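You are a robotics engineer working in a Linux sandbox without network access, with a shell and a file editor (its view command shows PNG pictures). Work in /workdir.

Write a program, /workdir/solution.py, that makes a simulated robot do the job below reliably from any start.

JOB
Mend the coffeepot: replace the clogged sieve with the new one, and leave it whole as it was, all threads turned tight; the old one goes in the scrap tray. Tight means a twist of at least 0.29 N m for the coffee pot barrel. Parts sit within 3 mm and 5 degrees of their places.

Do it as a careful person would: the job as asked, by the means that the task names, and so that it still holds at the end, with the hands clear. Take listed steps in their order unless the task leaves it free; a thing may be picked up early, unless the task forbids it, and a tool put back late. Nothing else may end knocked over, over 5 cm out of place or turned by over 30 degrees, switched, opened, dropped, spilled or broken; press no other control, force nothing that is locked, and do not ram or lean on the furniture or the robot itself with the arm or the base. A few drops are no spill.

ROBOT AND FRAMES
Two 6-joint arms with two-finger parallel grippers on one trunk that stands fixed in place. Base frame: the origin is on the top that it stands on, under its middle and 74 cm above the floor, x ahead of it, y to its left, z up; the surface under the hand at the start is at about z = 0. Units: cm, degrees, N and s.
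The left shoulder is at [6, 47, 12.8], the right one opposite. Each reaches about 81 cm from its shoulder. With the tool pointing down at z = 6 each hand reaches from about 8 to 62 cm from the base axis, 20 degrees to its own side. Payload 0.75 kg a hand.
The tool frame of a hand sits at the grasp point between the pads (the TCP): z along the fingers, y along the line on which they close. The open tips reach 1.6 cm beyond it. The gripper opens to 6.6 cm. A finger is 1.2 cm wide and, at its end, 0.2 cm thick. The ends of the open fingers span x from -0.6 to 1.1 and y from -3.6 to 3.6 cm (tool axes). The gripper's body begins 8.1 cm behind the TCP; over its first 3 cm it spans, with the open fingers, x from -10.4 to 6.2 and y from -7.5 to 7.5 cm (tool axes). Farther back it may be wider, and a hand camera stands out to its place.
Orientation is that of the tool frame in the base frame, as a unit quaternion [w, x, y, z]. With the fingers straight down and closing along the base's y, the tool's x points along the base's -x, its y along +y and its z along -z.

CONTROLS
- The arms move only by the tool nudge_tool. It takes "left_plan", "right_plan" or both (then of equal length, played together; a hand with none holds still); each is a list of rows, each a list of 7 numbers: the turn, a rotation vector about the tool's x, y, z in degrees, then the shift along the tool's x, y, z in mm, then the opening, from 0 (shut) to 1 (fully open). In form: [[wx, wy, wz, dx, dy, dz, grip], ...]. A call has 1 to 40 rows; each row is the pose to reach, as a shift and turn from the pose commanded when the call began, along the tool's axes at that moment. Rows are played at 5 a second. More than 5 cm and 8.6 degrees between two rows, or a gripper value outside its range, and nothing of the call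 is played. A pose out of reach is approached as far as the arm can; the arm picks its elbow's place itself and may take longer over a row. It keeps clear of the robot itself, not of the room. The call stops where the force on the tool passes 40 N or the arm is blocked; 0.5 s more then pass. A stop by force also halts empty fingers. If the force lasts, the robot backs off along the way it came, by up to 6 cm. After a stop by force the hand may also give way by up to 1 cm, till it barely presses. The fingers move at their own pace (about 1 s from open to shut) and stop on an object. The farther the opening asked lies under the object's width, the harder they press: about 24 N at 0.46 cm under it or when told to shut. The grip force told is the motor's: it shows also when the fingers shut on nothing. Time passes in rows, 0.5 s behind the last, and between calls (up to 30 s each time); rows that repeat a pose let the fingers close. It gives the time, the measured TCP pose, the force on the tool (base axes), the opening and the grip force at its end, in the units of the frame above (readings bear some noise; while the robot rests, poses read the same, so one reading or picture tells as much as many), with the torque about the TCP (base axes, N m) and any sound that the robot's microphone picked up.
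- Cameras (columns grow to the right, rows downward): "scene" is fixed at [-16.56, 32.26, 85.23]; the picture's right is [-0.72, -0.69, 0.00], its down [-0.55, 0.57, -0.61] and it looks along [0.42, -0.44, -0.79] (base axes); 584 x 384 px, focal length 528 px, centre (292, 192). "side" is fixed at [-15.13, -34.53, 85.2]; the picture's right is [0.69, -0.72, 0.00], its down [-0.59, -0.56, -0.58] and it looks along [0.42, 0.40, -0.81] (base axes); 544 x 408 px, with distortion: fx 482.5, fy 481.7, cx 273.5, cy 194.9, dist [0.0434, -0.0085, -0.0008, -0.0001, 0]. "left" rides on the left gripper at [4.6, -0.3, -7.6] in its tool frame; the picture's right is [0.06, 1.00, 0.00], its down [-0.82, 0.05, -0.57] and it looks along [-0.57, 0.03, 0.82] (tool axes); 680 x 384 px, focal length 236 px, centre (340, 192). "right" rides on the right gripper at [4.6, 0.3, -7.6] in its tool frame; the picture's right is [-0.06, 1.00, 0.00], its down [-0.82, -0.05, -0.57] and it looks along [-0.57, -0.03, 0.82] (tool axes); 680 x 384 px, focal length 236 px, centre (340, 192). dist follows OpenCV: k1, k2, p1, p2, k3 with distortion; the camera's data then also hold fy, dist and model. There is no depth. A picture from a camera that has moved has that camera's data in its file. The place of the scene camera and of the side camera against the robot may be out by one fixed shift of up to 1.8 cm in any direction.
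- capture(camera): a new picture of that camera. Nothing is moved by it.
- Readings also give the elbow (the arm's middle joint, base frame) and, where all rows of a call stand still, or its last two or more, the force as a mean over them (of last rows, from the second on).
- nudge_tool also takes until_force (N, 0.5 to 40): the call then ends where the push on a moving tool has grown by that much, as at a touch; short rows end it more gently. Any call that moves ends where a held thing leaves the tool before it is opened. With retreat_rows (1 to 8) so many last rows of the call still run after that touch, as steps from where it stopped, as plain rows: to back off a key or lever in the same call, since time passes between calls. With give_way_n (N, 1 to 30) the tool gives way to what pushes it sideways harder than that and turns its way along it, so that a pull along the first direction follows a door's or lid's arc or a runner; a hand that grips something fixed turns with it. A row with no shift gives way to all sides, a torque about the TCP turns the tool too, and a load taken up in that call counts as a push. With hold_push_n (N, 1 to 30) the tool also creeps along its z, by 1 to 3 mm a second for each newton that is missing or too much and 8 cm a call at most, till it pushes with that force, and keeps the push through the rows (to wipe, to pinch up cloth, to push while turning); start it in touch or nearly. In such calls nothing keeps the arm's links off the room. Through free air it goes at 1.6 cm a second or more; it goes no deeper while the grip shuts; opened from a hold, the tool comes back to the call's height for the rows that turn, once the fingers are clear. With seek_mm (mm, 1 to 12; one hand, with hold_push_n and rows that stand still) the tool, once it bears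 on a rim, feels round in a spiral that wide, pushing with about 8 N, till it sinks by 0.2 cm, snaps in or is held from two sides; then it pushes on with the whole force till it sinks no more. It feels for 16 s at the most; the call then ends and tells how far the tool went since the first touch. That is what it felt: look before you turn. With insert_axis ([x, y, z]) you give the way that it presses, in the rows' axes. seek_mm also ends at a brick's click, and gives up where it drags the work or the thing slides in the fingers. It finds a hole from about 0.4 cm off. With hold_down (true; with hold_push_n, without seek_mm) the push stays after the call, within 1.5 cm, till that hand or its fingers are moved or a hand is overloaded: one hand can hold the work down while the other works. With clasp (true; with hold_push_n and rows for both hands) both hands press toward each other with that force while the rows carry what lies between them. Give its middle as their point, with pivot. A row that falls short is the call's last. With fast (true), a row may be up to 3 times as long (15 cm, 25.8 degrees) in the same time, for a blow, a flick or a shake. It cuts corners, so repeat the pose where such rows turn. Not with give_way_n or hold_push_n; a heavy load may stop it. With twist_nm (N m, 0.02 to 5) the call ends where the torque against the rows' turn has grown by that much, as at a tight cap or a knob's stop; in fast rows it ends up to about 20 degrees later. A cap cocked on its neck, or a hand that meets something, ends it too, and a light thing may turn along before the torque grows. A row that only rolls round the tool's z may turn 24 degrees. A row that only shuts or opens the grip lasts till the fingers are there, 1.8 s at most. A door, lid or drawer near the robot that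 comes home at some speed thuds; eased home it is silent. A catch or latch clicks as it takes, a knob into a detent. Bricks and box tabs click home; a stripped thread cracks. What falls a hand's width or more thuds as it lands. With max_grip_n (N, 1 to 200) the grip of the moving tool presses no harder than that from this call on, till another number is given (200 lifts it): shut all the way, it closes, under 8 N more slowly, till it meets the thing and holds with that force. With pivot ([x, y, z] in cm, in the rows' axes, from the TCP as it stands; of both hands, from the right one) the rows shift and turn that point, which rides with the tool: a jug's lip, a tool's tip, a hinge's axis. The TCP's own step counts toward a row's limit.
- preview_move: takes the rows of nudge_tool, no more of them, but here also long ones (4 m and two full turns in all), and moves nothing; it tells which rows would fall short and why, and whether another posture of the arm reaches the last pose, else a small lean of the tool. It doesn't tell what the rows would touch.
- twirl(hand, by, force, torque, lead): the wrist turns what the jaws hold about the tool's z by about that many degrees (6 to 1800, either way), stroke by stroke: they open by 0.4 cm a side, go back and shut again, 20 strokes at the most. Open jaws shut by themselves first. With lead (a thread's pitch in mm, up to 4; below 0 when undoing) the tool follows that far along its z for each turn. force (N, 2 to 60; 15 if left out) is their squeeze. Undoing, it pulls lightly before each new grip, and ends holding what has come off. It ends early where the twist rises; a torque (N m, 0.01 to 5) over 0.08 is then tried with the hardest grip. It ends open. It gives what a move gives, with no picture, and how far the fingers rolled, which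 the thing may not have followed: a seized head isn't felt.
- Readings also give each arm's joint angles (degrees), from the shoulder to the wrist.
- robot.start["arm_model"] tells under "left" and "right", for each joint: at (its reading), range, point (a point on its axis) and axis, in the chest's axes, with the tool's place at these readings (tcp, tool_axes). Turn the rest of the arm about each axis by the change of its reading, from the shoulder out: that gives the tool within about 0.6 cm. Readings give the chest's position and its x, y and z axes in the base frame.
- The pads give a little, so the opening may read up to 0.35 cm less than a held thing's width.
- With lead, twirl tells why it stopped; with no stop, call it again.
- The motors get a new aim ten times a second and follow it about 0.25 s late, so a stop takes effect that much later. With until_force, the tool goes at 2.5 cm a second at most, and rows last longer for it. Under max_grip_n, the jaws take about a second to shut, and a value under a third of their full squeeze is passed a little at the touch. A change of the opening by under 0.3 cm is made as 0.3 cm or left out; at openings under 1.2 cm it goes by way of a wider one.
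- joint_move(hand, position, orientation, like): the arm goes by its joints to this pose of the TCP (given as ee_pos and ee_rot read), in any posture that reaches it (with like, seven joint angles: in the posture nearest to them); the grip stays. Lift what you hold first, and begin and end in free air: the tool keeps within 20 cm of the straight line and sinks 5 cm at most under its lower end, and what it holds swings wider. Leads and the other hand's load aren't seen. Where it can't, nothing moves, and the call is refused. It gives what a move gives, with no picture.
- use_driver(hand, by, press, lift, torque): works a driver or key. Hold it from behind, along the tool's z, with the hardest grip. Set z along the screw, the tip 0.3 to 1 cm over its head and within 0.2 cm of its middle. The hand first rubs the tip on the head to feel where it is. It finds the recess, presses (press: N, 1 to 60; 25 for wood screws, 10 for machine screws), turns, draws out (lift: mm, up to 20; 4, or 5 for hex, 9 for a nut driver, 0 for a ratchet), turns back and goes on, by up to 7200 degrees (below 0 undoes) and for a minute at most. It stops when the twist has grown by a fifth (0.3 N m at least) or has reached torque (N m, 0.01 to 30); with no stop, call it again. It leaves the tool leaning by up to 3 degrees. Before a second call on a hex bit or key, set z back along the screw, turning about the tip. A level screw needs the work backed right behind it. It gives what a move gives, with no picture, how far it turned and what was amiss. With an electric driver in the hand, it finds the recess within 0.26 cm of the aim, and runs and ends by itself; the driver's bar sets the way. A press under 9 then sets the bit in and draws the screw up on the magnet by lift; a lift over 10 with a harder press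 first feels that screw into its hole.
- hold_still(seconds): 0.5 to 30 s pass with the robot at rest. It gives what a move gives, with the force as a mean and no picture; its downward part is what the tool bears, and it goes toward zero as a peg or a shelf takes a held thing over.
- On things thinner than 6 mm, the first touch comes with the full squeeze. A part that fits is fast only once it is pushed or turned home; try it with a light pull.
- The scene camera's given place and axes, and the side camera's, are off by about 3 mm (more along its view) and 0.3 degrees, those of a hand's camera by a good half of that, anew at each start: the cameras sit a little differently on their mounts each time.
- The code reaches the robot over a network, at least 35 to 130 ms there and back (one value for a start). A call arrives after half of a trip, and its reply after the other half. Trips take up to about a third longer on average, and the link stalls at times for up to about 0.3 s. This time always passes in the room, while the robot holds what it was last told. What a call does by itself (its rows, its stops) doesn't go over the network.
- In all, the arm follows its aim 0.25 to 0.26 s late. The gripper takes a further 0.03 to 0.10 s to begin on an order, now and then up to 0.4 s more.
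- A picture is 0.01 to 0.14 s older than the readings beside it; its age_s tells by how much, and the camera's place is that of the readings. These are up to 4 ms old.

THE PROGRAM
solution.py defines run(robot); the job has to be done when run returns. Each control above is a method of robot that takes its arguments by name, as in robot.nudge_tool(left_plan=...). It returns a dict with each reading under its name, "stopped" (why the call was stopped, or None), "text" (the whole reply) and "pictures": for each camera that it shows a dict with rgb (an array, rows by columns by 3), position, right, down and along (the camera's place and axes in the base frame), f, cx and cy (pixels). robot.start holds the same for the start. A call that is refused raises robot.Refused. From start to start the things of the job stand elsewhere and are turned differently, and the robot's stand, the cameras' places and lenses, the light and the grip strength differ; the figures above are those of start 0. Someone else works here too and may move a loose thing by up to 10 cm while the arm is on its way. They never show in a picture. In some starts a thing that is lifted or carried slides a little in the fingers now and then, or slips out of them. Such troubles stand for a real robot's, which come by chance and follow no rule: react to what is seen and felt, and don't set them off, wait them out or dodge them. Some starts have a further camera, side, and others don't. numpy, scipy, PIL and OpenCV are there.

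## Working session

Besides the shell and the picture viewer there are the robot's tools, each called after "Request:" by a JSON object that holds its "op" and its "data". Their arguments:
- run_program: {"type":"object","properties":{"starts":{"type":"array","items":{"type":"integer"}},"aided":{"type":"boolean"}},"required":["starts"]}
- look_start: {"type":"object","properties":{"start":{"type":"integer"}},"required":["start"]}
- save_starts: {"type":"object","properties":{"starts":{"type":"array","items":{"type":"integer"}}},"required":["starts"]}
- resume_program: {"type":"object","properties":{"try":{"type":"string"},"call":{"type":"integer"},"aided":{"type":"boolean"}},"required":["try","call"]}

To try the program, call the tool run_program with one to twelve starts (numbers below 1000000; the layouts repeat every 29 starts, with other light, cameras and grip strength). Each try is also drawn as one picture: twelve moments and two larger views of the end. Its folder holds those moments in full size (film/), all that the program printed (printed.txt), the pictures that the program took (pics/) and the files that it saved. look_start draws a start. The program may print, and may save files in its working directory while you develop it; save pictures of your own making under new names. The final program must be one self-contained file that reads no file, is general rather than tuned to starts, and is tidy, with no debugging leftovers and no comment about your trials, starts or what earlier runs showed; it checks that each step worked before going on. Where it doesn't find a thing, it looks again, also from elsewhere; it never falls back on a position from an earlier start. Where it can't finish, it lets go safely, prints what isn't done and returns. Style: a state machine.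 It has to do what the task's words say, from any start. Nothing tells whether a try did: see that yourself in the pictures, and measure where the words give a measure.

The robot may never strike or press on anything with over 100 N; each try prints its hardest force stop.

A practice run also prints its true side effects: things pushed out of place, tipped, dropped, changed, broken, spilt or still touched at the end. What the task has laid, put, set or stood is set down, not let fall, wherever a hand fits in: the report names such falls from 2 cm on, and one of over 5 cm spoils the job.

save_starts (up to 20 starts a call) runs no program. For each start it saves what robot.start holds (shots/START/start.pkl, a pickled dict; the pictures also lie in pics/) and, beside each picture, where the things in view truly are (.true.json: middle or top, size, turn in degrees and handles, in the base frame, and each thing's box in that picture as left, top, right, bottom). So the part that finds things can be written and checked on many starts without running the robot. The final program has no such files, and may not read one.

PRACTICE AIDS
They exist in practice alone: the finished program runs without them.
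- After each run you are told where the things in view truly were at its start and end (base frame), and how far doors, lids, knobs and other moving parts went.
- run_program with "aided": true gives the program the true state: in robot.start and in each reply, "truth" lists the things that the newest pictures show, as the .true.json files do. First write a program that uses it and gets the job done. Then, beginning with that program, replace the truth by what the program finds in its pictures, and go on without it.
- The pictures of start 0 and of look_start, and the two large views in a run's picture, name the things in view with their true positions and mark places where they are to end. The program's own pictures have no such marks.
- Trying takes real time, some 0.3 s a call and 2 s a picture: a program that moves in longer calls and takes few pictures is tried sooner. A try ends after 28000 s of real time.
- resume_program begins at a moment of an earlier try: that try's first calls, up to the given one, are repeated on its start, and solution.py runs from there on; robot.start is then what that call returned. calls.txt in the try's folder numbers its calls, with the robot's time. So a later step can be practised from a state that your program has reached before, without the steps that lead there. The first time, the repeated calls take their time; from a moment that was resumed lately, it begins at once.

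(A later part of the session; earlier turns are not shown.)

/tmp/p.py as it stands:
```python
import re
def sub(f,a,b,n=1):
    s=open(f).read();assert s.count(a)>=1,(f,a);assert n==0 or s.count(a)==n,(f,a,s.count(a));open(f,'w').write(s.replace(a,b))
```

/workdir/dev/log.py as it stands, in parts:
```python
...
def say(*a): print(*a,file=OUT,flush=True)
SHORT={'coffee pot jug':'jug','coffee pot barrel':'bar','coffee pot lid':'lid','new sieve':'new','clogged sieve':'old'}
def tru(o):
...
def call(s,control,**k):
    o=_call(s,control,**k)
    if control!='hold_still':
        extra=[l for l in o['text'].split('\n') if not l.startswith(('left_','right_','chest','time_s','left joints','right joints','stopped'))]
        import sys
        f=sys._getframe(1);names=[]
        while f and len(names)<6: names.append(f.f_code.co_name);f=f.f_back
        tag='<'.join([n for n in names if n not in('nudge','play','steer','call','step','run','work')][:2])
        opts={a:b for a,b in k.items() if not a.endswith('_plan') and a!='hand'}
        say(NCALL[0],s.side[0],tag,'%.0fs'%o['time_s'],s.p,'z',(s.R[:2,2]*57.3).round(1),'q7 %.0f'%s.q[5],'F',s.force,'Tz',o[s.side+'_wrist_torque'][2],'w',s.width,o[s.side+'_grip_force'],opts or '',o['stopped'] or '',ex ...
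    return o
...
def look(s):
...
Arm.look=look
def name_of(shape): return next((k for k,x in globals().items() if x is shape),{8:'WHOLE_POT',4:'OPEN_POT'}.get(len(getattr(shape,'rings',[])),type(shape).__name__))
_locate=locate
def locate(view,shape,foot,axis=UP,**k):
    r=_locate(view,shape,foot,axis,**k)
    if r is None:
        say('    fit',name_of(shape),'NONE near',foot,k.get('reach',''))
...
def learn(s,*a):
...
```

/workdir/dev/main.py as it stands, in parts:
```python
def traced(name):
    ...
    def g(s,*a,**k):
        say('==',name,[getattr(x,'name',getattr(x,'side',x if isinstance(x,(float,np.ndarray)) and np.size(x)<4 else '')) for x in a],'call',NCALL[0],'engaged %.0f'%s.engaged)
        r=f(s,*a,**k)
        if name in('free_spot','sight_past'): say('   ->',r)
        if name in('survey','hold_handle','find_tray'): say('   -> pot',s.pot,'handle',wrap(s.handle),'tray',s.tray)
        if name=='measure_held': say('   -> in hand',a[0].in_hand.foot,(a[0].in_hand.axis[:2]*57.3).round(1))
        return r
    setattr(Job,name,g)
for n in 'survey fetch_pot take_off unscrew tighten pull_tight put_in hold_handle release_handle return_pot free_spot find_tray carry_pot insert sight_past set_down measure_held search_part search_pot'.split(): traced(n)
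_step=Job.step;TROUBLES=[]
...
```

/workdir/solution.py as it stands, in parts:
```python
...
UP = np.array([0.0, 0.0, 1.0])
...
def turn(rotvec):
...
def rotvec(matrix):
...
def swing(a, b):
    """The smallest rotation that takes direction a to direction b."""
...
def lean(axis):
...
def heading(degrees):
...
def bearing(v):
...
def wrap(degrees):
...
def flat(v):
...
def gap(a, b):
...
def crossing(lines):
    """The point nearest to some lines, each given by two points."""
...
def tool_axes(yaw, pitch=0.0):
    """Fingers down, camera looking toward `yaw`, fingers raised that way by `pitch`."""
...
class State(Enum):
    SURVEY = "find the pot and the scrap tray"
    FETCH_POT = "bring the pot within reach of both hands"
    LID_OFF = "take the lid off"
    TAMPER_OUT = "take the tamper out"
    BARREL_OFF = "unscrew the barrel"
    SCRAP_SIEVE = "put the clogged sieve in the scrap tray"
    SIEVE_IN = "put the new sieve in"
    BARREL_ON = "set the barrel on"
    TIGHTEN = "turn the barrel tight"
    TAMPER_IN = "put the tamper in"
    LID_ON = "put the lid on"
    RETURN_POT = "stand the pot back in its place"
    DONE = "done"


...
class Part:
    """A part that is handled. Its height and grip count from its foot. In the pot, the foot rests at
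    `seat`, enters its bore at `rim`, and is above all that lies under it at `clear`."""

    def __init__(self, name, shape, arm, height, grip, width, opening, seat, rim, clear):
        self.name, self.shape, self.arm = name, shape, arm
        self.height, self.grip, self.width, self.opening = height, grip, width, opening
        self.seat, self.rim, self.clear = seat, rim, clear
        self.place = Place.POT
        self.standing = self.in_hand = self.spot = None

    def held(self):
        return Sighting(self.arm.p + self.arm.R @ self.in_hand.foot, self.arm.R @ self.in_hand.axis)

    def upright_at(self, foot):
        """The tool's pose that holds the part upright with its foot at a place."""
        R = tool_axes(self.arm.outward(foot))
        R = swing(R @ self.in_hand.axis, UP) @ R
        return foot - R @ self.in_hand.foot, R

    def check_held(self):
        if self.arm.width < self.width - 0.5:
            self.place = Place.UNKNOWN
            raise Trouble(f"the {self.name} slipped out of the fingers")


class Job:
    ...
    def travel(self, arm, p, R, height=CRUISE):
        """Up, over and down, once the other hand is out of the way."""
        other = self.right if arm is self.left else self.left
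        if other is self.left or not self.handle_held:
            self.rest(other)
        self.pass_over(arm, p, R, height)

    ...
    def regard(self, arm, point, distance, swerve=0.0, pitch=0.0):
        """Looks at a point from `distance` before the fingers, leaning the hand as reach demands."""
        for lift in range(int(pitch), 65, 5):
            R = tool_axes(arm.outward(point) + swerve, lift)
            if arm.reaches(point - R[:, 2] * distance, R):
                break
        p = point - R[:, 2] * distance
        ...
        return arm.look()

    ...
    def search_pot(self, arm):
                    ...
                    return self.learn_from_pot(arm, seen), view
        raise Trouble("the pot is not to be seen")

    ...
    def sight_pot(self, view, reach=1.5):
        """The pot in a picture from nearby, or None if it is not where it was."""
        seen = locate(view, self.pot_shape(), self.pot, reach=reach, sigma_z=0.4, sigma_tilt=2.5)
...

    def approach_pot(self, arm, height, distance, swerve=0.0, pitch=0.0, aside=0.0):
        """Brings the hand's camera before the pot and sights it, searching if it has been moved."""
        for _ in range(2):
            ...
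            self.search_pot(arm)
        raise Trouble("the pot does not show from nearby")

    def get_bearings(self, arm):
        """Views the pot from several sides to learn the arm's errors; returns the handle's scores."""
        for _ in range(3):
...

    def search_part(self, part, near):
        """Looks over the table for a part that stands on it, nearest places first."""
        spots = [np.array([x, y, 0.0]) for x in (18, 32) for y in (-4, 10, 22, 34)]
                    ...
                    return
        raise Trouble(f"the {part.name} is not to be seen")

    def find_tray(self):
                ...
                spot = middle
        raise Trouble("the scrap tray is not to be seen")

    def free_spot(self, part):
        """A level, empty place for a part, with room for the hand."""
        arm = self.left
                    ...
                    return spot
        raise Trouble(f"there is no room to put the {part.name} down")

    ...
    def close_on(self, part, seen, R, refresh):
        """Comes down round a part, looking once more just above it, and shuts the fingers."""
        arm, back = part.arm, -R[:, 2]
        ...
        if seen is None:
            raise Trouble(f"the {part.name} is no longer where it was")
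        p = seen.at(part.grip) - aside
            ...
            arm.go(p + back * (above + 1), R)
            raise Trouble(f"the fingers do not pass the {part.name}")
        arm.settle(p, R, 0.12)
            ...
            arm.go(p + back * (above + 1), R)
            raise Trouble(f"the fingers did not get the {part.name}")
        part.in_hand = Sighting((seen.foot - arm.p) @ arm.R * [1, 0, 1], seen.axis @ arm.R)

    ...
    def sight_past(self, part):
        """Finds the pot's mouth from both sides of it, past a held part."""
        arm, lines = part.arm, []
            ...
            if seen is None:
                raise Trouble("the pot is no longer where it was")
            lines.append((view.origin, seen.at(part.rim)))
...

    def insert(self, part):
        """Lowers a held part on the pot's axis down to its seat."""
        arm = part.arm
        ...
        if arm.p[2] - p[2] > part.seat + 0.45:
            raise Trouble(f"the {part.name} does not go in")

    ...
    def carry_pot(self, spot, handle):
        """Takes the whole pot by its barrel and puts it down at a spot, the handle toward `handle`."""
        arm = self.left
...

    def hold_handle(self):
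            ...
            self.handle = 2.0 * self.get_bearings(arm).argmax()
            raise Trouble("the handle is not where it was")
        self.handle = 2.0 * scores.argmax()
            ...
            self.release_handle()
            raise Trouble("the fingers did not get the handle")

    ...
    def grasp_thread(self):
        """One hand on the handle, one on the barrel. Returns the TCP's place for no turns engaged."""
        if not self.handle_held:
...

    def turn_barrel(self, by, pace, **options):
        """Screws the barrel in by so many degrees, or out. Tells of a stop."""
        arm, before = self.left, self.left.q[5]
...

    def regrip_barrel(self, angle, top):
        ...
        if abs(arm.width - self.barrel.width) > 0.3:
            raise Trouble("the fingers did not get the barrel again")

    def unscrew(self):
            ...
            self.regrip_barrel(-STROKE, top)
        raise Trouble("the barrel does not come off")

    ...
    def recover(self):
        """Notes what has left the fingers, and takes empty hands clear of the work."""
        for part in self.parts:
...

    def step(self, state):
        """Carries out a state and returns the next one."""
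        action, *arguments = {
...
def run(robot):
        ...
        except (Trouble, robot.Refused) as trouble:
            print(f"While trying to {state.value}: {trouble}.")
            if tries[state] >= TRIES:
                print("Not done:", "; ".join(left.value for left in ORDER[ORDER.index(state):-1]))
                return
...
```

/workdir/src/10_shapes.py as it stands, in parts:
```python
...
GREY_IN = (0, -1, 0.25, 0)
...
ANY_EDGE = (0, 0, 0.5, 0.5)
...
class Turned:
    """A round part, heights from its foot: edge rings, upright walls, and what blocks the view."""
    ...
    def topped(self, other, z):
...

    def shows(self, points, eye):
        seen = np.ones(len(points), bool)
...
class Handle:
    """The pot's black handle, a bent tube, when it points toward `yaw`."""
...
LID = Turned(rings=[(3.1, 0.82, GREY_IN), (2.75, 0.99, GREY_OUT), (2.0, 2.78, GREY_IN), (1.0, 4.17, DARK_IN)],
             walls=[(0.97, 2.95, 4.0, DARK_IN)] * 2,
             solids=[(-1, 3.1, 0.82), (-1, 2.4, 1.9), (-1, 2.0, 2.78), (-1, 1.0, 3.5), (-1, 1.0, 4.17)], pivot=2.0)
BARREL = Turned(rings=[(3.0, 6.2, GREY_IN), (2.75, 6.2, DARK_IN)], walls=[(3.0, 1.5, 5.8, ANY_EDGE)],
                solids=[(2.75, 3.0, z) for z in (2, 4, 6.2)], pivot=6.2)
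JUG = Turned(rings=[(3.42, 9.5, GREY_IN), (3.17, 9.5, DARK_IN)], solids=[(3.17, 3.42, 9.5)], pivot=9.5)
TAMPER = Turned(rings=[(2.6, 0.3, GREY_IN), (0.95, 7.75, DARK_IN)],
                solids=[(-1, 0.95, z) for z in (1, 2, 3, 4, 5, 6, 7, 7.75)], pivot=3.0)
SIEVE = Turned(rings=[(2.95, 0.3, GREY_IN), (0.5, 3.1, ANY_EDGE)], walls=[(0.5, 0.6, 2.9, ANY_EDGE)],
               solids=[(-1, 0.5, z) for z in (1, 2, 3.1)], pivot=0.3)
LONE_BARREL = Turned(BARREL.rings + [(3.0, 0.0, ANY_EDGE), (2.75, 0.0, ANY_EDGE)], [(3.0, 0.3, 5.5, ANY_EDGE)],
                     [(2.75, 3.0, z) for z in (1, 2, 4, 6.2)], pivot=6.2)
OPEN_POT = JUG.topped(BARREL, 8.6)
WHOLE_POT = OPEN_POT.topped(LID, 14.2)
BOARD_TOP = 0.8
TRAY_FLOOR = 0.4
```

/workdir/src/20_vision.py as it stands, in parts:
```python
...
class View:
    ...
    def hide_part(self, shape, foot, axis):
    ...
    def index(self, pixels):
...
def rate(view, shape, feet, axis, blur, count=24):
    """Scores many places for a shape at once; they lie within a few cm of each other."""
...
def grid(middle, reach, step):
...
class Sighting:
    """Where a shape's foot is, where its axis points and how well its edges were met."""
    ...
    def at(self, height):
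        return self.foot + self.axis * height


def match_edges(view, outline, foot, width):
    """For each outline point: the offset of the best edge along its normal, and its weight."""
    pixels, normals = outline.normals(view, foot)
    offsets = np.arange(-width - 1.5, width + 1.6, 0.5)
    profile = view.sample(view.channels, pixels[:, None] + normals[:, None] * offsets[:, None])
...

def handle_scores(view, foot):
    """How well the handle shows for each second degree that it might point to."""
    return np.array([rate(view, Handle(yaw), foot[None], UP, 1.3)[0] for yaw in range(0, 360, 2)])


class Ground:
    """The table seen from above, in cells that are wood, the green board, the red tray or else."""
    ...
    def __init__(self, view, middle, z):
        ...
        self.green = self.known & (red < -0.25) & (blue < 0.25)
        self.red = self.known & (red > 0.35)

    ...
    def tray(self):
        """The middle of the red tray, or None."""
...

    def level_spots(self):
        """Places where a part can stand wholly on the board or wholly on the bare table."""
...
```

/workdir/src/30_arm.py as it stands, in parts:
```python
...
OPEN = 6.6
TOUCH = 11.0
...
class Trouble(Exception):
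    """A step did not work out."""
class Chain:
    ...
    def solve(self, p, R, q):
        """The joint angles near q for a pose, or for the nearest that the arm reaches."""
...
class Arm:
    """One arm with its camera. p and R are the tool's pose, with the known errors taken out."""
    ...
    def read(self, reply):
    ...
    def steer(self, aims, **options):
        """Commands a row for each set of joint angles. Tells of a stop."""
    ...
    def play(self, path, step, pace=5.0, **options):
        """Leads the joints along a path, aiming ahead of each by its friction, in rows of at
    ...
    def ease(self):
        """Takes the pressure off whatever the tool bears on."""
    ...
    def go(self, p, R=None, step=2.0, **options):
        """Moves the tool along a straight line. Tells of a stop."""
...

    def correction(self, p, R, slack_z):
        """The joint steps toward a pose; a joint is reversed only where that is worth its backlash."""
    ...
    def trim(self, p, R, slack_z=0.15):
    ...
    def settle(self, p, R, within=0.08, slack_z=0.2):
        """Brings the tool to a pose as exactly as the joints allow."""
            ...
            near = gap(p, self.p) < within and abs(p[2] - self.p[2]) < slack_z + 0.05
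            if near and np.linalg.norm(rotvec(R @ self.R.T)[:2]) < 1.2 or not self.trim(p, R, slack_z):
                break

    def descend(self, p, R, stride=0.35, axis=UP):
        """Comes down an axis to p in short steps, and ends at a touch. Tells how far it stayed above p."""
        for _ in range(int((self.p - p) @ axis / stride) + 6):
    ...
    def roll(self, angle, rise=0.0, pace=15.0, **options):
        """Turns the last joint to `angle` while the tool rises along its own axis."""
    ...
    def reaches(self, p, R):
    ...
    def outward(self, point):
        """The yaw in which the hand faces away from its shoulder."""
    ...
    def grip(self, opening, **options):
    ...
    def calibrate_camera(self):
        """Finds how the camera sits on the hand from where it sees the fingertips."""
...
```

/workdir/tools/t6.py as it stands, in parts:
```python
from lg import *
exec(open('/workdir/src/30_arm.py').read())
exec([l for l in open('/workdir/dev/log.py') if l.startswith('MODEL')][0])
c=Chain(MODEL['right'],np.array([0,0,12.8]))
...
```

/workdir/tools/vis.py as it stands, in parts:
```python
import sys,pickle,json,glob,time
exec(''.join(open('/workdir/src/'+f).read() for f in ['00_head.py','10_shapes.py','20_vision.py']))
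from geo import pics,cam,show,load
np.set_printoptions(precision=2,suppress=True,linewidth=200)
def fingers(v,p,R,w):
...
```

```bash
cd /workdir && cp -r src src_v2 && cat > /tmp/e.py <<'E'
exec(open('/tmp/p.py').read())
S,V,A,J=['/workdir/src/'+f for f in('10_shapes.py','20_vision.py','30_arm.py','40_job.py')]
sub(S,"""SIEVE = Turned(rings=[(2.95, 0.3, GREY_IN), (0.5, 3.1, ANY_EDGE)], walls=[(0.5, 0.6, 2.9, ANY_EDGE)],
               solids=[(-1, 0.5, z) for z in (1, 2, 3.1)], pivot=0.3)
""","""SIEVE = Turned(rings=[(2.91, 0.3, GREY_IN), (0.5, 3.1, ANY_EDGE)], walls=[(0.5, 0.6, 2.9, ANY_EDGE)],
               solids=[(-1, 0.5, z) for z in (1, 2, 3.1)], pivot=0.3)
CLOGGED_SIEVE = Turned([(r, z, ANY_EDGE) for r, z, _ in SIEVE.rings], SIEVE.walls, SIEVE.solids, SIEVE.pivot)
""")
sub(S,"""OPEN_POT = JUG.topped(BARREL, 8.6)
WHOLE_POT = OPEN_POT.topped(LID, 14.2)
""","")
sub(S,"""    def shows(self, points, eye):""","""    def within(self, other, z):
        \"\"\"This shape as it shows when its foot is at height z inside another.\"\"\"
        return Turned(self.rings, self.walls, self.solids + [(a, b, h - z) for a, b, h in other.solids], self.pivot)

    def shows(self, points, eye):""")
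sub(V,"self.red = self.known & (red > 0.35)","self.red = self.known & (red > 0.2)")
sub(V,"""def handle_scores(view, foot):
    \"\"\"How well the handle shows for each second degree that it might point to.\"\"\"
    return np.array([rate(view, Handle(yaw), foot[None], UP, 1.3)[0] for yaw in range(0, 360, 2)])
""","""def locate_among(view, shape, guesses, **options):
    \"\"\"Locates a shape from several guesses, of which the first is the likeliest.\"\"\"
    found = [(seen.score - 0.04 * (guess is not guesses[0]), seen) for guess in guesses
             if (seen := locate(view, shape, guess.foot, guess.axis, **options))]
    return max(found, key=lambda item: item[0])[1] if found else None


HANDLE_YAWS = np.arange(-180.0, 180.0, 2.0)


def handle_scores(view, foot):
    \"\"\"How well the handle shows for each way that it might point.\"\"\"
    return np.array([rate(view, Handle(yaw), foot[None], UP, 1.3)[0] for yaw in HANDLE_YAWS])
""")
sub(V,"""        return self.foot + self.axis * height
""","""        return self.foot + self.axis * height

    def leaning(self, by, height, shift=0.0):
        \"\"\"Turned by a rotation vector about a point on its axis, and shifted.\"\"\"
        axis = turn(by) @ self.axis
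        return Sighting(self.at(height) - axis * height + shift, axis)
""")
sub(V,"""    def level_spots(self):""","""    def is_in_tray(self, spot):
        near = self.known & (np.linalg.norm((self.cells - spot)[..., :2], axis=-1) < 5)
        return near.sum() > 40 and self.red[near].mean() > 0.7

    def level_spots(self):""")
sub(A,"""    def correction(self""","""    def sweep(self, p, R):
        \"\"\"Moves joint by joint to the posture with the least forearm roll, as is needed
        where the wrist has to bend from one way to the other.\"\"\"
        postures = [self.chain.solve(p, R, np.r_[self.q[:3], 0, bend, 0]) for bend in (60, -60)]
        goal = min(postures, key=lambda q: abs(q[3])) - self.offsets
        self.play(np.linspace(self.q, goal, 21)[1:], 2.0)

    def correction(self""")
sub(A,"""            if near and np.linalg.norm(rotvec(R @ self.R.T)[:2]) < 1.2 or not self.trim(p, R, slack_z):
                break
""","""            if near and np.linalg.norm(rotvec(R @ self.R.T)[:2]) < 1.2 or not self.trim(p, R, slack_z):
                break
        if gap(p, self.p) > 0.8:
            raise Trouble(f"the {self.side} hand does not get to where it should")
""")
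E
python3 /tmp/e.py && cat > src/40_job.py <<'E'


# ---------------------------------------------------------------- the job

# Both hands reach the pot from above at this spot, and the right one its handle.
WORK_SPOT = np.array([22.5, 2.0, 0.0])
WORK_HANDLE = -108.0
WORK_DEPTH = 46.0
CRUISE = 23.0
CLEARANCE = 3.5
PAD = 0.35
THREAD = 720.0
PITCH = 0.3
STROKE = 160.0
TIGHT = 0.5
TRIES = 4
HAND = np.array([[x, y, -8.1] for x in np.linspace(-10.4, 6.2, 7) for y in np.linspace(-7.5, 7.5, 7)]
                + [[x, side * y, z] for side in (-1, 1) for x, y, z in ((0, 3.6, 1.6), (0, 5, -1.5), (0, 7, -4.5))]
                + [[6, 0, -6.5]])


class State(Enum):
    SURVEY = "find the pot and the scrap tray"
    FETCH_POT = "bring the pot within reach of both hands"
    FIND_SIEVE = "find the new sieve"
    LID_OFF = "take the lid off"
    TAMPER_OUT = "take the tamper out"
    BARREL_OFF = "unscrew the barrel"
    SCRAP_SIEVE = "put the clogged sieve in the scrap tray"
    SIEVE_IN = "put the new sieve in"
    BARREL_ON = "set the barrel on"
    TIGHTEN = "turn the barrel tight"
    TAMPER_IN = "put the tamper in"
    LID_ON = "put the lid on"
    RETURN_POT = "stand the pot back in its place"
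    DONE = "done"


ORDER = list(State)


class Place(Enum):
    POT = auto()
    HAND = auto()
    LOOSE = auto()
    LOST = auto()


class Part:
    """A part that is handled. Its height and grip count from its foot. In the pot, the foot rests at
    `seat`, enters its bore at `rim`, and is above all that lies under it at `clear`."""

    def __init__(self, name, shape, arm, height, grip, width, opening, seat, rim, clear):
        self.name, self.shape, self.arm = name, shape, arm
        self.height, self.grip, self.width, self.opening = height, grip, width, opening
        self.seat, self.rim, self.clear = seat, rim, clear
        self.place = Place.POT
        self.last_seen = self.in_hand = self.spot = None

    def held(self):
        return Sighting(self.arm.p + self.arm.R @ self.in_hand.foot, self.arm.R @ self.in_hand.axis)

    def upright_at(self, foot):
        """The tool's pose that holds the part upright with its foot at a place."""
        R = tool_axes(self.arm.outward(foot))
        R = swing(R @ self.in_hand.axis, UP) @ R
        return foot - R @ self.in_hand.foot, R

    def has_slipped_out(self):
        if self.place is Place.HAND and self.arm.width < self.width - 0.5:
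            self.place, self.last_seen = Place.LOST, self.held()
        return self.place is Place.LOST

    def check_held(self):
        if self.has_slipped_out():
            raise Trouble(f"the {self.name} slipped out of the fingers")


class Job:
    def __init__(self, robot):
        left, right = self.left, self.right = Arm(robot, "left"), Arm(robot, "right")
        left.arms = right.arms = [left, right]
        self.lid = Part("lid", LID, left, 4.6, 4.75, 1.9, 4.4, 14.2, 14.8, 16.5)
        self.tamper = Part("tamper", TAMPER, left, 7.9, 7.0, 1.9, 3.3, 8.6, 14.8, 14.8)
        self.barrel = Part("barrel", LONE_BARREL, left, 6.2, 5.1, 5.9, OPEN, 9.2, 9.5, 11.4)
        self.old = Part("clogged sieve", CLOGGED_SIEVE, right, 3.1, 2.5, 1.0, 3.0, 8.3, 9.5, 9.5)
        self.new = Part("new sieve", SIEVE, left, 3.1, 2.5, 1.0, 3.0, 8.3, 9.5, 9.5)
        self.new.place = Place.LOST
        self.parts = [self.lid, self.tamper, self.barrel, self.old, self.new]
        self.pot = self.handle = self.home = self.tray = None
        self.engaged = THREAD
        self.at_handle = False
        self.landmark = 0

    # -------- moving about

    def travel(self, arm, p, R, height=CRUISE):
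        """Up, over and down, once the other hand is out of the way."""
        other = self.right if arm is self.left else self.left
        if other is self.left or not self.at_handle:
            self.rest(other)
        self.pass_over(arm, p, R, height)

    def pass_over(self, arm, p, R, height):
        if arm is self.right and self.at_handle:
            self.release_handle()
        if abs(arm.q[5]) > 100:
            arm.go(flat(arm.p) + UP * max(arm.p[2], min(height, arm.p[2] + 5)))
            arm.roll(0.0)
        if gap(p, arm.p) > 3:
            if arm.p[2] < height - 1:
                arm.go(flat(arm.p) + UP * height)
            if p[2] < height - 1:
                arm.go(flat(p) + UP * height, R)
        arm.go(p, R)

    def resting_pose(self, arm):
        spot = np.array([20.0, 27.0 if arm is self.left else -27.0, 26.0])
        return spot, tool_axes(arm.outward(spot))

    def rest(self, arm):
        p, R = self.resting_pose(arm)
        if np.linalg.norm(arm.p - p) > 3:
            self.pass_over(arm, p, R, CRUISE)

    def regard(self, arm, point, distance, swerve=0.0, pitch=0.0):
        """Looks at a point from `distance` before the fingers, leaning the hand as reach demands."""
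        if arm is self.right and self.at_handle:
            self.release_handle()
        for lift in range(int(pitch), 65, 5):
            R = tool_axes(arm.outward(point) + swerve, lift)
            if arm.reaches(point - R[:, 2] * distance, R):
                break
        p = point - R[:, 2] * distance
        self.travel(arm, p, R, max(p[2], CRUISE) if gap(p, arm.p) > 12 or arm.p[2] < 20 else p[2])
        return arm.look()

    def obstacles(self, but=None):
        """Upright cylinders that the hands keep clear of (middle, radius, top): the robot's
        stand, the pot with spout and handle, and the loose parts."""
        found = [(np.zeros(3), 6.0, 5.0), (np.zeros(3), 3.0, 99.0),
                 (self.pot, 8.7, 10.0), (self.pot, 3.3, 18.8 if self.barrel.place is Place.POT else 11.5)]
        return found + [(part.last_seen.foot, 3.1, part.last_seen.foot[2] + part.height)
                        for part in self.parts if part.place is Place.LOOSE and part is not but]

    def clearance(self, p, R, but=None):
        points = p + HAND @ R.T
        return min(WORK_DEPTH - points[:, 0].max(), *(
            np.maximum(np.linalg.norm((points - middle)[:, :2], axis=1) - radius, points[:, 2] - top).min()
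            for middle, radius, top in self.obstacles(but)))

    # -------- finding the pot

    def seat_of(self, part):
        return part.seat - (PITCH * np.clip(self.engaged, 0, THREAD) / 360 if part is self.barrel else 0)

    def pot_shape(self):
        if self.barrel.place is not Place.POT:
            return JUG
        shape = JUG.topped(BARREL, self.seat_of(self.barrel))
        return shape.topped(LID, self.lid.seat) if self.lid.place is Place.POT else shape

    def search_pot(self, arm):
        shape = self.pot_shape()
        spots = [np.array([x, y, 0.0]) for y in (1, -7, 9) for x in (25, 17, 34)]
        for spot in spots if self.pot is None else [self.pot] + spots:
            view = self.regard(arm, spot + UP * 12, 19, pitch=15)
            seen = locate(view, shape, spot, reach=14, sigma_z=1.0, sigma_tilt=4)
            if seen:
                top = flat(seen.at(shape.pivot)) + UP * shape.pivot
                view = self.regard(arm, flat(top) + UP * 16, 9, pitch=15)
                seen = locate(view, shape, top - seen.axis * shape.pivot, seen.axis, 2.5, sigma_z=1.0, sigma_tilt=4)
            if seen:
                self.landmark += 1
                return self.learn_from_pot(arm, seen), view
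        raise Trouble("the pot is not to be seen")

    def learn_from_pot(self, arm, seen):
        seen = arm.learn(seen, self.pot_shape(), self.landmark)
        self.pot = flat(seen.at(self.pot_shape().pivot))
        return seen

    def sight_pot(self, view, reach):
        """The pot in a picture from nearby, or None if it is not where it was."""
        seen = locate(view, self.pot_shape(), self.pot, reach=reach, sigma_z=0.4, sigma_tilt=2.5)
        if seen:
            self.pot = flat(seen.at(self.pot_shape().pivot))
        return seen

    def approach_pot(self, arm, height, distance, swerve=0.0, pitch=0.0, aside=0.0):
        """Brings the hand's camera before the pot and sights it, searching if it has been moved."""
        for _ in range(2):
            view = self.regard(arm, self.pot + UP * height + aside, distance, swerve, pitch)
            seen = self.sight_pot(view, 3.0)
            if seen:
                return seen, view
            self.search_pot(arm)
        raise Trouble("the pot does not show from nearby")

    def get_bearings(self, arm):
        """Views the pot from several sides to learn the arm's errors; returns the handle's scores."""
        for _ in range(3):
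            if arm.calibrate_camera():
                break
            arm.go(arm.p + [-4, 0, 0])
        seen, view = self.search_pot(arm)
        scores = handle_scores(view, seen.foot)
        for swerve, pitch, distance in ((40, 10, 9), (0, 40, 10), (-35, 10, 9), (0, 0, 6.5)):
            seen, view = self.approach_pot(arm, 16, distance, swerve, pitch)
            scores += handle_scores(view, seen.foot)
            self.learn_from_pot(arm, seen)
        return scores

    def find_handle(self, scores=0.0):
        """Adds views with the whole pot in them till one way of the handle stands out."""
        for arm, swerve in ((self.left, 0), (self.right, 0), (self.right, 40), (self.left, -40)):
            aside = heading(arm.outward(self.pot) + swerve) * -6
            seen, view = self.approach_pot(arm, 6, 21, swerve, 15, aside)
            scores = scores + handle_scores(view, seen.foot)
            best = HANDLE_YAWS[scores.argmax()]
            if scores.max() > max(0.6, 2 * scores[np.abs(wrap(HANDLE_YAWS - best)) > 20].max()):
                self.handle = best
                return
        raise Trouble("the pot's handle is not to be seen")

    # -------- finding the other things

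    def search_table(self, part, near):
        """Looks over the table for a part that stands on it, nearest places first."""
        side = 1 if part.arm is self.left else -1
        spots = [np.array([x, side * y, 0.0]) for x in (18, 32) for y in (-4, 10, 22, 34)]
        for spot in [flat(near)] + sorted(spots, key=lambda spot: gap(spot, near)):
            view = self.regard(part.arm, spot, CRUISE + 1)
            for middle, radius, top in self.obstacles(part)[3:]:
                view.hide_part(Turned([(radius, z, ANY_EDGE) for z in (0, top)]), flat(middle), UP)
            seen = locate(view, part.shape, spot + UP * 0.5, reach=14, sigma_z=0.6, sigma_tilt=8)
            if seen:
                view = self.regard(part.arm, seen.at(part.grip), 11)
                seen = locate(view, part.shape, seen.foot, seen.axis, reach=2, sigma_z=0.6, sigma_tilt=8)
            if seen:
                part.place, part.last_seen = Place.LOOSE, seen
                return
        raise Trouble(f"the {part.name} is not to be seen")

    def is_seated(self, part):
        """Looks whether a part sits straight in the pot, and notes it as lost if not."""
        seat, part.place = self.seat_of(part), Place.POT
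        view = self.regard(part.arm, self.pot + UP * (seat + part.grip), 6.5)
        pot = self.sight_pot(view, 2.0)
        shape = BARREL if part is self.barrel else part.shape.within(self.pot_shape(), seat)
        seen = pot and locate(view, part.shape if part is self.lid else shape, pot.at(seat), UP, 0.7, 0.4, 6)
        if seen and gap(seen.at(part.grip), pot.at(seat + part.grip)) < 0.6:
            if lean(seen.axis) < (4.5 if part in (self.lid, self.barrel) else 7.5):
                return True
        part.place, part.last_seen = Place.LOST, Sighting(self.pot + UP * seat, UP)
        return False

    def find(self, part):
        """Looks for a lost part: in the pot, askew on it, then on the table."""
        near = part.last_seen.foot
        if gap(near, self.pot) < 7:
            if self.is_seated(part):
                return
            view = self.regard(part.arm, self.pot + UP * (part.rim + part.grip), 9)
            level = Sighting(self.pot + UP * part.rim, UP)
            guesses = [level] + [level.leaning(heading(way) * 18, 0) for way in range(0, 360, 60)]
            seen = locate_among(view, part.shape, guesses, reach=2.0, sigma_z=0.6, sigma_tilt=10)
            if seen:
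                part.place, part.last_seen = Place.LOOSE, seen
                return
        self.search_table(part, near)

    def find_tray(self):
        spots = [np.array([x, y, 0.0]) for y in (-21, -13, -30) for x in (24, 15, 33)]
        for spot in spots if self.tray is None else [self.tray] + spots:
            for _ in range(3):
                view = self.regard(self.right, spot + heading(self.right.outward(spot)) * 3, CRUISE + 1)
                if self.old.place is Place.HAND:
                    view.hide_part(self.old.shape, self.old.held().foot, self.old.held().axis)
                middle = Ground(view, spot, 1.2).tray()
                if middle is None:
                    break
                if gap(middle, spot) < 3:
                    self.tray = middle
                    return self.tray + UP * TRAY_FLOOR
                spot = middle
        raise Trouble("the scrap tray is not to be seen")

    def free_spot(self, part):
        """A level, empty place for a part, with room for the hand."""
        arm = self.left
        for middle in ([24, 27, 0], [15, 22, 0], [32, 24, 0], [24, 35, 0]):
            middle = np.array(middle, float)
            view = self.regard(arm, middle + heading(arm.outward(middle)) * 3, 30)
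            spots = Ground(view, middle, 0.4).level_spots()
            costs = [gap(spot, self.pot) - 8 * spot[2] for spot in spots]
            for spot in spots[np.argsort(costs)]:
                if (24 < gap(spot, arm.chain.shoulder) < 46 and 12 < spot[0] < 35 and gap(spot, self.pot) > 17
                        and all(gap(spot, at) > radius + 6.3 for at, radius, _ in self.obstacles(part))):
                    return spot
        raise Trouble(f"there is no room to put the {part.name} down")

    # -------- handling parts

    def close_on(self, part, seen, R, refresh):
        """Comes down round a part, looking once more just above it, and shuts the fingers."""
        arm, back = part.arm, -R[:, 2]
        aside = R[:, 0] * (0.0 if part is self.barrel else PAD)
        above = 2.3 + part.height - part.grip
        if abs(arm.opening - part.opening) > 0.3:
            arm.grip(part.opening)
        arm.settle(seen.at(part.grip) - aside + back * (above + 0.7), R, 0.25, 0.4)
        seen = refresh(arm.look(), seen)
        if seen is None:
            raise Trouble(f"the {part.name} is no longer where it was")
        p = seen.at(part.grip) - aside
        if part is self.barrel:
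            arm.settle(p + back * above, R, 0.1)
        if arm.descend(p + back * 0.2, R, 0.6 if part is self.barrel else 1.0, back) > 0.6:
            raise Trouble(f"the fingers do not pass the {part.name}")
        arm.settle(p if arm.force[2] < TOUCH else arm.p + back * 0.2, R, 0.12)
        arm.ease()
        arm.grip(0.0)
        if abs(arm.width - part.width) > 0.45:
            raise Trouble(f"the fingers did not get the {part.name}")
        part.in_hand = Sighting((seen.foot - arm.p) @ arm.R * [1, 0, 1], seen.axis @ arm.R)

    def grasp_in_pot(self, part):
        def refresh(view, _):
            seen = self.sight_pot(view, 1.0)
            return seen and Sighting(seen.at(seat), UP)

        seat = self.seat_of(part)
        seen, _ = self.approach_pot(part.arm, seat + part.grip, 7.5)
        self.landmark += 1
        seen = self.learn_from_pot(part.arm, seen)
        self.close_on(part, Sighting(seen.at(seat), UP), tool_axes(part.arm.outward(self.pot)), refresh)

    def pick_up(self, part):
        """Takes a loose part from above, from the side with the most room."""
        def refresh(view, before, reach=1.0):
            return locate(view, part.shape, before.foot, before.axis, reach, 0.4, 8 if part.height < 4 else 2)

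        arm = part.arm
        seen = refresh(self.regard(arm, part.last_seen.at(part.grip), 10.5), part.last_seen, 3.0)
        if seen is None:
            part.place = Place.LOST
            self.find(part)
            if part.place is Place.POT:
                return
            seen = part.last_seen
        axis = seen.axis if lean(seen.axis) > 5 else UP
        choices = [swing(UP, axis) @ tool_axes(arm.outward(seen.foot) + swerve)
                   for swerve in (0, 30, -30, 60, -60, 90, -90)]
        R = max(choices, key=lambda R: min(2.0, self.clearance(seen.at(part.grip), R, part)))
        arm.go(seen.at(part.grip) + axis * 9.5, R)
        self.close_on(part, seen, R, refresh)
        part.place = Place.HAND
        arm.go(arm.p + UP * 2, step=0.6)
        if gap(seen.foot, self.pot) < 7:
            self.lift_out(part)

    def measure_held(self, part, view):
        """Sees how a part sits in the fingers, where it may have slid or tipped, and masks it out."""
        part.check_held()
        arm = part.arm
        guesses = [part.held().leaning(arm.R[:, 1] * tip, part.grip, arm.R[:, 2] * slide)
                   for slide in (0, 1.2) for tip in (0, -12, 12)]
        seen = locate_among(view, part.shape, guesses, reach=0.7, sigma_z=0.4, sigma_tilt=3)
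        if seen:
            part.in_hand = Sighting((seen.foot - arm.p) @ arm.R, seen.axis @ arm.R)
        view.hide_part(part.shape, part.held().foot, part.held().axis)

    def lift_out(self, part):
        arm, part.place = part.arm, Place.HAND
        start, R, rise = arm.p, arm.R, part.clear + CLEARANCE - part.held().foot[2]
        for share in np.linspace(0, 1, 2 + int(rise / 2.5))[1:] if rise > 0.3 else ():
            arm.go(start + UP * rise * share, R, 0.6)
            part.check_held()

    def let_go(self, part, place):
        arm = part.arm
        arm.ease()
        part.check_held()
        part.place, part.last_seen = place, part.held()
        arm.grip(part.opening)
        arm.go(arm.p - arm.R[:, 2] * (3.5 + part.height - part.grip), step=0.8)

    def set_down(self, part):
        arm = part.arm
        p, R = part.upright_at(part.spot)
        self.travel(arm, p + UP * CLEARANCE, R, max(arm.p[2], 12.5 + part.grip))
        view = arm.look()
        self.measure_held(part, view)
        if part is self.old and not Ground(view, part.spot, 1.2).is_in_tray(part.spot):
            part.spot = None
            raise Trouble("the scrap tray is no longer where it was")
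        p, R = part.upright_at(part.spot)
        arm.go(p + UP * 1.2, R, 0.6)
        arm.descend(p - UP * 1.2, R)
        self.let_go(part, Place.LOOSE)
        part.last_seen = Sighting(flat(part.last_seen.foot) + UP * part.spot[2], UP)

    def stands_at_spot(self, part):
        """Looks whether a loose part stands where it is meant to."""
        if gap(part.last_seen.foot, part.spot) > 2.5:
            return False
        view = part.arm.look() if gap(part.arm.p, part.spot) < 2 else self.regard(part.arm, part.spot, 11)
        seen = locate(view, part.shape, part.last_seen.foot, reach=1.5, sigma_z=0.4, sigma_tilt=4)
        part.place, part.last_seen = (Place.LOOSE, seen) if seen else (Place.LOST, part.last_seen)
        return seen is not None

    def sight_past(self, part):
        """Finds the pot's mouth from both sides of it, past a held part."""
        arm, lines = part.arm, []
        for side in (6, -6):
            p, R = part.upright_at(self.pot + UP * (part.clear + 3))
            self.travel(arm, p + R[:, 1] * side, R, p[2])
            view = arm.look()
            self.measure_held(part, view)
            seen = self.sight_pot(view, 2.0)
            if seen is None:
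                self.search_pot(arm)
                raise Trouble("the pot is no longer where it was")
            lines.append((view.origin, seen.at(part.rim)))
        return crossing(lines)

    def insert(self, part):
        """Lowers a held part on the pot's axis down to its seat."""
        arm = part.arm
        p, R = part.upright_at(self.sight_past(part) - UP * part.rim)
        arm.go(p + UP * (part.clear + 2.2), R, 1.0)
        arm.settle(p + UP * (part.rim + 0.5), R, 0.06, 0.15)
        for height, stride in ((max(part.rim - 0.6, part.seat), 0.35), (part.seat + 1, 1.0), (part.seat - 0.4, 0.35)):
            arm.descend(p + UP * height, R, stride)
            part.check_held()
        if arm.p[2] - p[2] > part.seat + 0.45:
            self.lift_out(part)
            raise Trouble(f"the {part.name} does not go in")

    # -------- handling the pot

    def carry_pot(self, spot, handle):
        """Takes the whole pot by its barrel and puts it down at a spot, the handle toward `handle`."""
        arm, change = self.left, wrap(handle - self.handle)
        self.rest(self.right)
        self.approach_pot(arm, 14, 11, -change / 2, 40)
        yaw = arm.outward(self.pot) - change / 2
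        first, last = tool_axes(yaw, 45), tool_axes(yaw + change, 45)
        if arm.opening < OPEN:
            arm.grip(OPEN)
        arm.settle(self.pot + UP * 12.4 - first[:, 2] * 6, first, 0.2, 0.3)
        seen = self.sight_pot(arm.look(), 1.0)
        if seen is None:
            raise Trouble("the pot is no longer where it was")
        p = seen.at(12.2) - first[:, 0] * PAD
        arm.settle(p - first[:, 2] * 3.5, first, 0.15, 0.3)
        arm.go(p, first, 0.6)
        arm.grip(0.0)
        if abs(arm.width - self.barrel.width) > 0.45:
            raise Trouble("the fingers did not get the pot")
        in_hand, turned = (self.pot - arm.p) @ arm.R, self.handle - bearing(arm.R[:, 2])
        goal = spot + turn([0, 0, change]) @ (arm.p - self.pot)
        self.landmark += 1
        try:
            arm.go(arm.p + UP * 1.5, first, 0.5)
            arm.go(goal + UP * 1.3, last, 0.8)
            arm.descend(goal - UP * 0.3, last, 0.5)
        finally:
            self.pot, self.handle = flat(arm.p + arm.R @ in_hand), wrap(bearing(arm.R[:, 2]) + turned)
        arm.ease()
        arm.grip(OPEN)
        arm.go(arm.p - arm.R[:, 2] * 9, step=1.0)

    def bring_pot(self, within=4.5):
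        """Carries the pot to the work spot if it is elsewhere and its barrel can bear it."""
        askew = wrap(self.handle - WORK_HANDLE)
        astray = gap(self.pot, WORK_SPOT) > within or abs(askew) > 8 + 4 * within
        if astray and self.barrel.place is Place.POT and self.engaged > THREAD / 2:
            self.carry_pot(WORK_SPOT, WORK_HANDLE + np.clip(askew, -10, 10))

    def hold_handle(self):
        arm = self.right
        swerve = wrap(self.handle + 180 - arm.outward(self.pot))
        _, view = self.approach_pot(arm, 6, 19, np.clip(swerve, -45, 45), 30, heading(self.handle) * 6)
        scores = handle_scores(view, self.pot) * (np.abs(wrap(HANDLE_YAWS - self.handle)) < 30)
        if scores.max() < 0.2:
            self.find_handle()
            raise Trouble("the handle is not where it was")
        self.handle = HANDLE_YAWS[scores.argmax()]
        if abs(wrap(self.handle - WORK_HANDLE)) > 45:
            raise Trouble("the handle is out of the right hand's reach")
        R = tool_axes(self.handle + 180, 58)
        p = self.pot + heading(self.handle) * 7.1 + UP * 6.3
        self.at_handle = True
        arm.sweep(p - R[:, 2] * 7, R)
        arm.grip(3.6)
        arm.settle(p - R[:, 2] * 4, R, 0.25, 0.3)
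        seen = locate(arm.look(), Handle(self.handle), self.pot, reach=1.2, sigma_z=0.2, sigma_tilt=0.01)
        if seen:
            arm.settle(p + seen.foot - self.pot, R, 0.12)
            arm.grip(0.0)
        if not 0.8 < arm.width < 1.6:
            raise Trouble("the fingers did not get the handle")

    def release_handle(self):
        arm, self.at_handle = self.right, False
        arm.grip(3.6)
        if gap(arm.p, self.pot) < 12:
            arm.go(arm.p - arm.R[:, 2] * 7, step=1.0)
        arm.sweep(*self.resting_pose(arm))

    # -------- the thread

    def grasp_thread(self):
        """One hand on the handle, one on the barrel. Returns the TCP's place for no turns engaged."""
        self.hold_handle()
        self.grasp_in_pot(self.barrel)
        return self.barrel.held().at(self.barrel.grip) + UP * (self.barrel.seat - self.seat_of(self.barrel))

    def turn_barrel(self, by, pace, **options):
        """Screws the barrel in by so many degrees, or out. Tells of a stop."""
        arm, before = self.left, self.left.q[5]
        try:
            return arm.roll(before - by, -PITCH * by / 360, pace, **options)
        finally:
            self.engaged += before - arm.q[5]

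    def regrip_barrel(self, angle, top):
        arm, sunk = self.left, self.barrel.seat - self.seat_of(self.barrel)
        arm.ease()
        arm.grip(OPEN)
        arm.roll(angle)
        arm.settle(top - UP * sunk, swing(arm.R[:, 2], -UP) @ arm.R, 0.15, 0.25)
        arm.grip(0.0)
        if abs(arm.width - self.barrel.width) > 0.3:
            raise Trouble("the fingers did not get the barrel again")

    def unscrew(self, top):
        """Turns the held barrel out with a light pull, till it rises and the jug stays down."""
        arm = self.left
        for _ in range(7):
            self.turn_barrel(-min(STROKE - arm.q[5], self.engaged + 90), 8)
            if self.engaged < -40:
                before = arm.p
                arm.go(top + UP * 2.3, step=0.5)
                feet = grid(self.pot + UP, [0.6, 0.6, 2.0], [0.06, 0.06, 0.4])
                if feet[rate(arm.look(), JUG, feet, UP, 0.6, 64).argmax()][2] < 1.0:
                    self.engaged = 0.0
                    return self.lift_out(self.barrel)
                arm.go(before, step=0.4)
                self.engaged = 100.0
            self.regrip_barrel(-STROKE, top)
        raise Trouble("the barrel does not come off")

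    def turn_up_to(self, twist):
        """Turns on in small steps. Tells whether the twist came up that far."""
        arm, twists = self.left, []
        while len(twists) < 14 and arm.q[5] > -172:
            arm.steer([arm.aim - [0, 0, 0, 0, 0, 1.5]] * 4)
            twists.append(arm.twist)
            if arm.twist > twist or len(twists) > 6 and arm.twist < 0.2:
                break
        return max(twists, default=0.0) > 0.85 * twist

    # -------- the states

    def survey(self):
        scores = self.get_bearings(self.right)
        self.find_tray()
        self.find_handle(scores + self.get_bearings(self.left))
        self.home = (self.pot, self.handle)

    def take_off(self, part):
        if part.place is Place.LOST:
            self.find(part)
        if part.place is Place.POT:
            self.bring_pot()
        if part.spot is None:
            part.spot = self.find_tray() if part is self.old else self.free_spot(part)
        if part.place is Place.LOOSE:
            if self.stands_at_spot(part):
                return
            self.pick_up(part)
        if part.place is Place.POT and part is self.barrel:
            self.unscrew(self.grasp_thread())
        elif part.place is Place.POT:
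            self.grasp_in_pot(part)
            self.lift_out(part)
        self.set_down(part)
        if not self.stands_at_spot(part):
            raise Trouble(f"the {part.name} does not stand where it was put")

    def put_in(self, part):
        if part.place is Place.LOST:
            self.find(part)
        if part.place is Place.LOOSE:
            self.bring_pot()
            self.pick_up(part)
        if part.place is Place.HAND:
            self.insert(part)
            self.let_go(part, Place.POT)
        if not self.is_seated(part):
            raise Trouble(f"the {part.name} does not sit straight")

    def tighten(self):
        """Screws the barrel tight. If it binds too early or never, takes it off to set it on anew."""
        if self.barrel.place is not Place.POT:
            return State.BARREL_ON
        arm, top = self.left, self.grasp_thread()
        while self.engaged < THREAD + 400:
            if arm.q[5] < 15 - STROKE:
                self.regrip_barrel(STROKE, top)
            room, brisk = arm.q[5] + STROKE, THREAD - 70 - self.engaged
            by, pace = (min(room, brisk), 8) if brisk > 10 else (min(room, 78), 2)
            if self.turn_barrel(by, pace, twist_nm=0.15):
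                early = self.engaged < THREAD - 200
                if self.turn_up_to(0.3 if early else TIGHT):
                    if early:
                        break
                    self.engaged = THREAD
                    self.let_go(self.barrel, Place.POT)
                    return self.release_handle()
        self.engaged = min(self.engaged, THREAD)
        self.unscrew(top)
        return State.BARREL_ON

    def return_pot(self):
        if gap(self.pot, self.home[0]) > 1.5 or abs(wrap(self.handle - self.home[1])) > 12:
            self.carry_pot(*self.home)
        if not self.is_seated(self.lid):
            return State.LID_ON
        if gap(self.pot, self.home[0]) > 3:
            raise Trouble("the pot does not stand where it was put")
        self.rest(self.left)

    def recover(self):
        """Notes what has left the fingers, and takes empty hands clear of the work."""
        self.left.call("hold_still", seconds=1.0)
        loaded = [part.arm for part in self.parts if not part.has_slipped_out() and part.place is Place.HAND]
        for arm in (self.left, self.right):
            if arm is self.right and self.at_handle:
                self.release_handle()
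            elif arm not in loaded:
                arm.ease()
                if arm.opening < 1:
                    arm.grip(min(OPEN, arm.width + 1.5))
                arm.go(arm.p - arm.R[:, 2] * np.clip(CRUISE + 3 - arm.p[2], 0.5, 7), step=1.0)

    def stand_down(self):
        """Puts down whatever is held and takes both hands away."""
        self.recover()
        for part in self.parts:
            if part.place is Place.HAND:
                if part.spot is None:
                    part.spot = self.free_spot(part)
                self.set_down(part)
        self.rest(self.left)
        self.rest(self.right)

    def step(self, state):
        """Carries out a state and returns the next one."""
        action, *arguments = {
            State.SURVEY: [self.survey],
            State.FETCH_POT: [self.bring_pot, 2.5],
            State.FIND_SIEVE: [self.search_table, self.new, np.array([27.0, 22.0, 0.0])],
            State.LID_OFF: [self.take_off, self.lid],
            State.TAMPER_OUT: [self.take_off, self.tamper],
            State.BARREL_OFF: [self.take_off, self.barrel],
            State.SCRAP_SIEVE: [self.take_off, self.old],
            State.SIEVE_IN: [self.put_in, self.new],
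            State.BARREL_ON: [self.put_in, self.barrel],
            State.TIGHTEN: [self.tighten],
            State.TAMPER_IN: [self.put_in, self.tamper],
            State.LID_ON: [self.put_in, self.lid],
            State.RETURN_POT: [self.return_pot],
        }[state]
        return action(*arguments) or ORDER[ORDER.index(state) + 1]


def run(robot):
    job, state, troubled = Job(robot), State.SURVEY, False
    tries = dict.fromkeys(State, 0)
    while state is not State.DONE and tries[state] < TRIES:
        tries[state] += 1
        try:
            if troubled:
                job.recover()
            state, troubled = job.step(state), False
        except (Trouble, robot.Refused) as trouble:
            print(f"While trying to {state.value}: {trouble}.")
            troubled = True
    if state is not State.DONE:
        try:
            job.stand_down()
        except (Trouble, robot.Refused) as trouble:
            print(f"While trying to let go: {trouble}.")
        print("Not done:", "; ".join(rest.value for rest in ORDER[ORDER.index(state):-1]))
E
cat > /tmp/e.py <<'E'
exec(open('/tmp/p.py').read())
M='/workdir/dev/main.py';L='/workdir/dev/log.py'
sub(M,"'survey fetch_pot take_off unscrew tighten pull_tight put_in hold_handle release_handle return_pot free_spot find_tray carry_pot insert sight_past set_down measure_held search_part search_pot'","'survey take_off unscrew tighten turn_up_to put_in hold_handle release_handle return_pot free_spot find_tray carry_pot insert sight_past set_down measure_held search_table search_pot find is_seated pick_up find_handle stands_at_spot recover stand_down'")
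sub(M,"if name in('free_spot','sight_past')","if name in('free_spot','sight_past','is_seated','stands_at_spot')")
sub(L,"""def name_of(shape): return next((k for k,x in globals().items() if x is shape),{8:'WHOLE_POT',4:'OPEN_POT'}.get(len(getattr(shape,'rings',[])),type(shape).__name__))
_locate=locate
def locate(view,shape,foot,axis=UP,**k):
    r=_locate(view,shape,foot,axis,**k)
""","""def name_of(shape): return next((k for k,x in globals().items() if x is shape),{8:'WHOLE_POT',4:'OPEN_POT',2:'WITHIN'}.get(len(getattr(shape,'rings',[])),type(shape).__name__))
_locate=locate;QUIET=[0];_among=locate_among
def locate_among(view,shape,guesses,**k):
    QUIET[0]=1;r=_among(view,shape,guesses,**k);QUIET[0]=0
    return report(view,shape,guesses[0].foot,guesses[0].axis,k,r)
def locate(view,shape,foot,axis=UP,*a,**k):
    k.update(zip(('reach','sigma_z','sigma_tilt'),a))
    r=_locate(view,shape,foot,axis,**k)
    return r if QUIET[0] else report(view,shape,foot,axis,k,r)
def report(view,shape,foot,axis,k,r):
""")
sub('/workdir/tools/vis.py',"from geo import","OPEN_POT=JUG.topped(BARREL,8.6);WHOLE_POT=OPEN_POT.topped(LID,14.2)\nfrom geo import")
sub('/workdir/sm',"l pull_tight","l turn_up_to");sub('/workdir/sm',"== pull_tight","== turn_up_to")
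E
python3 /tmp/e.py; ./mk log main; python3 -m pyflakes solution.py 2>&1 | head
```

```text
python3.13: No module named pyflakes
```

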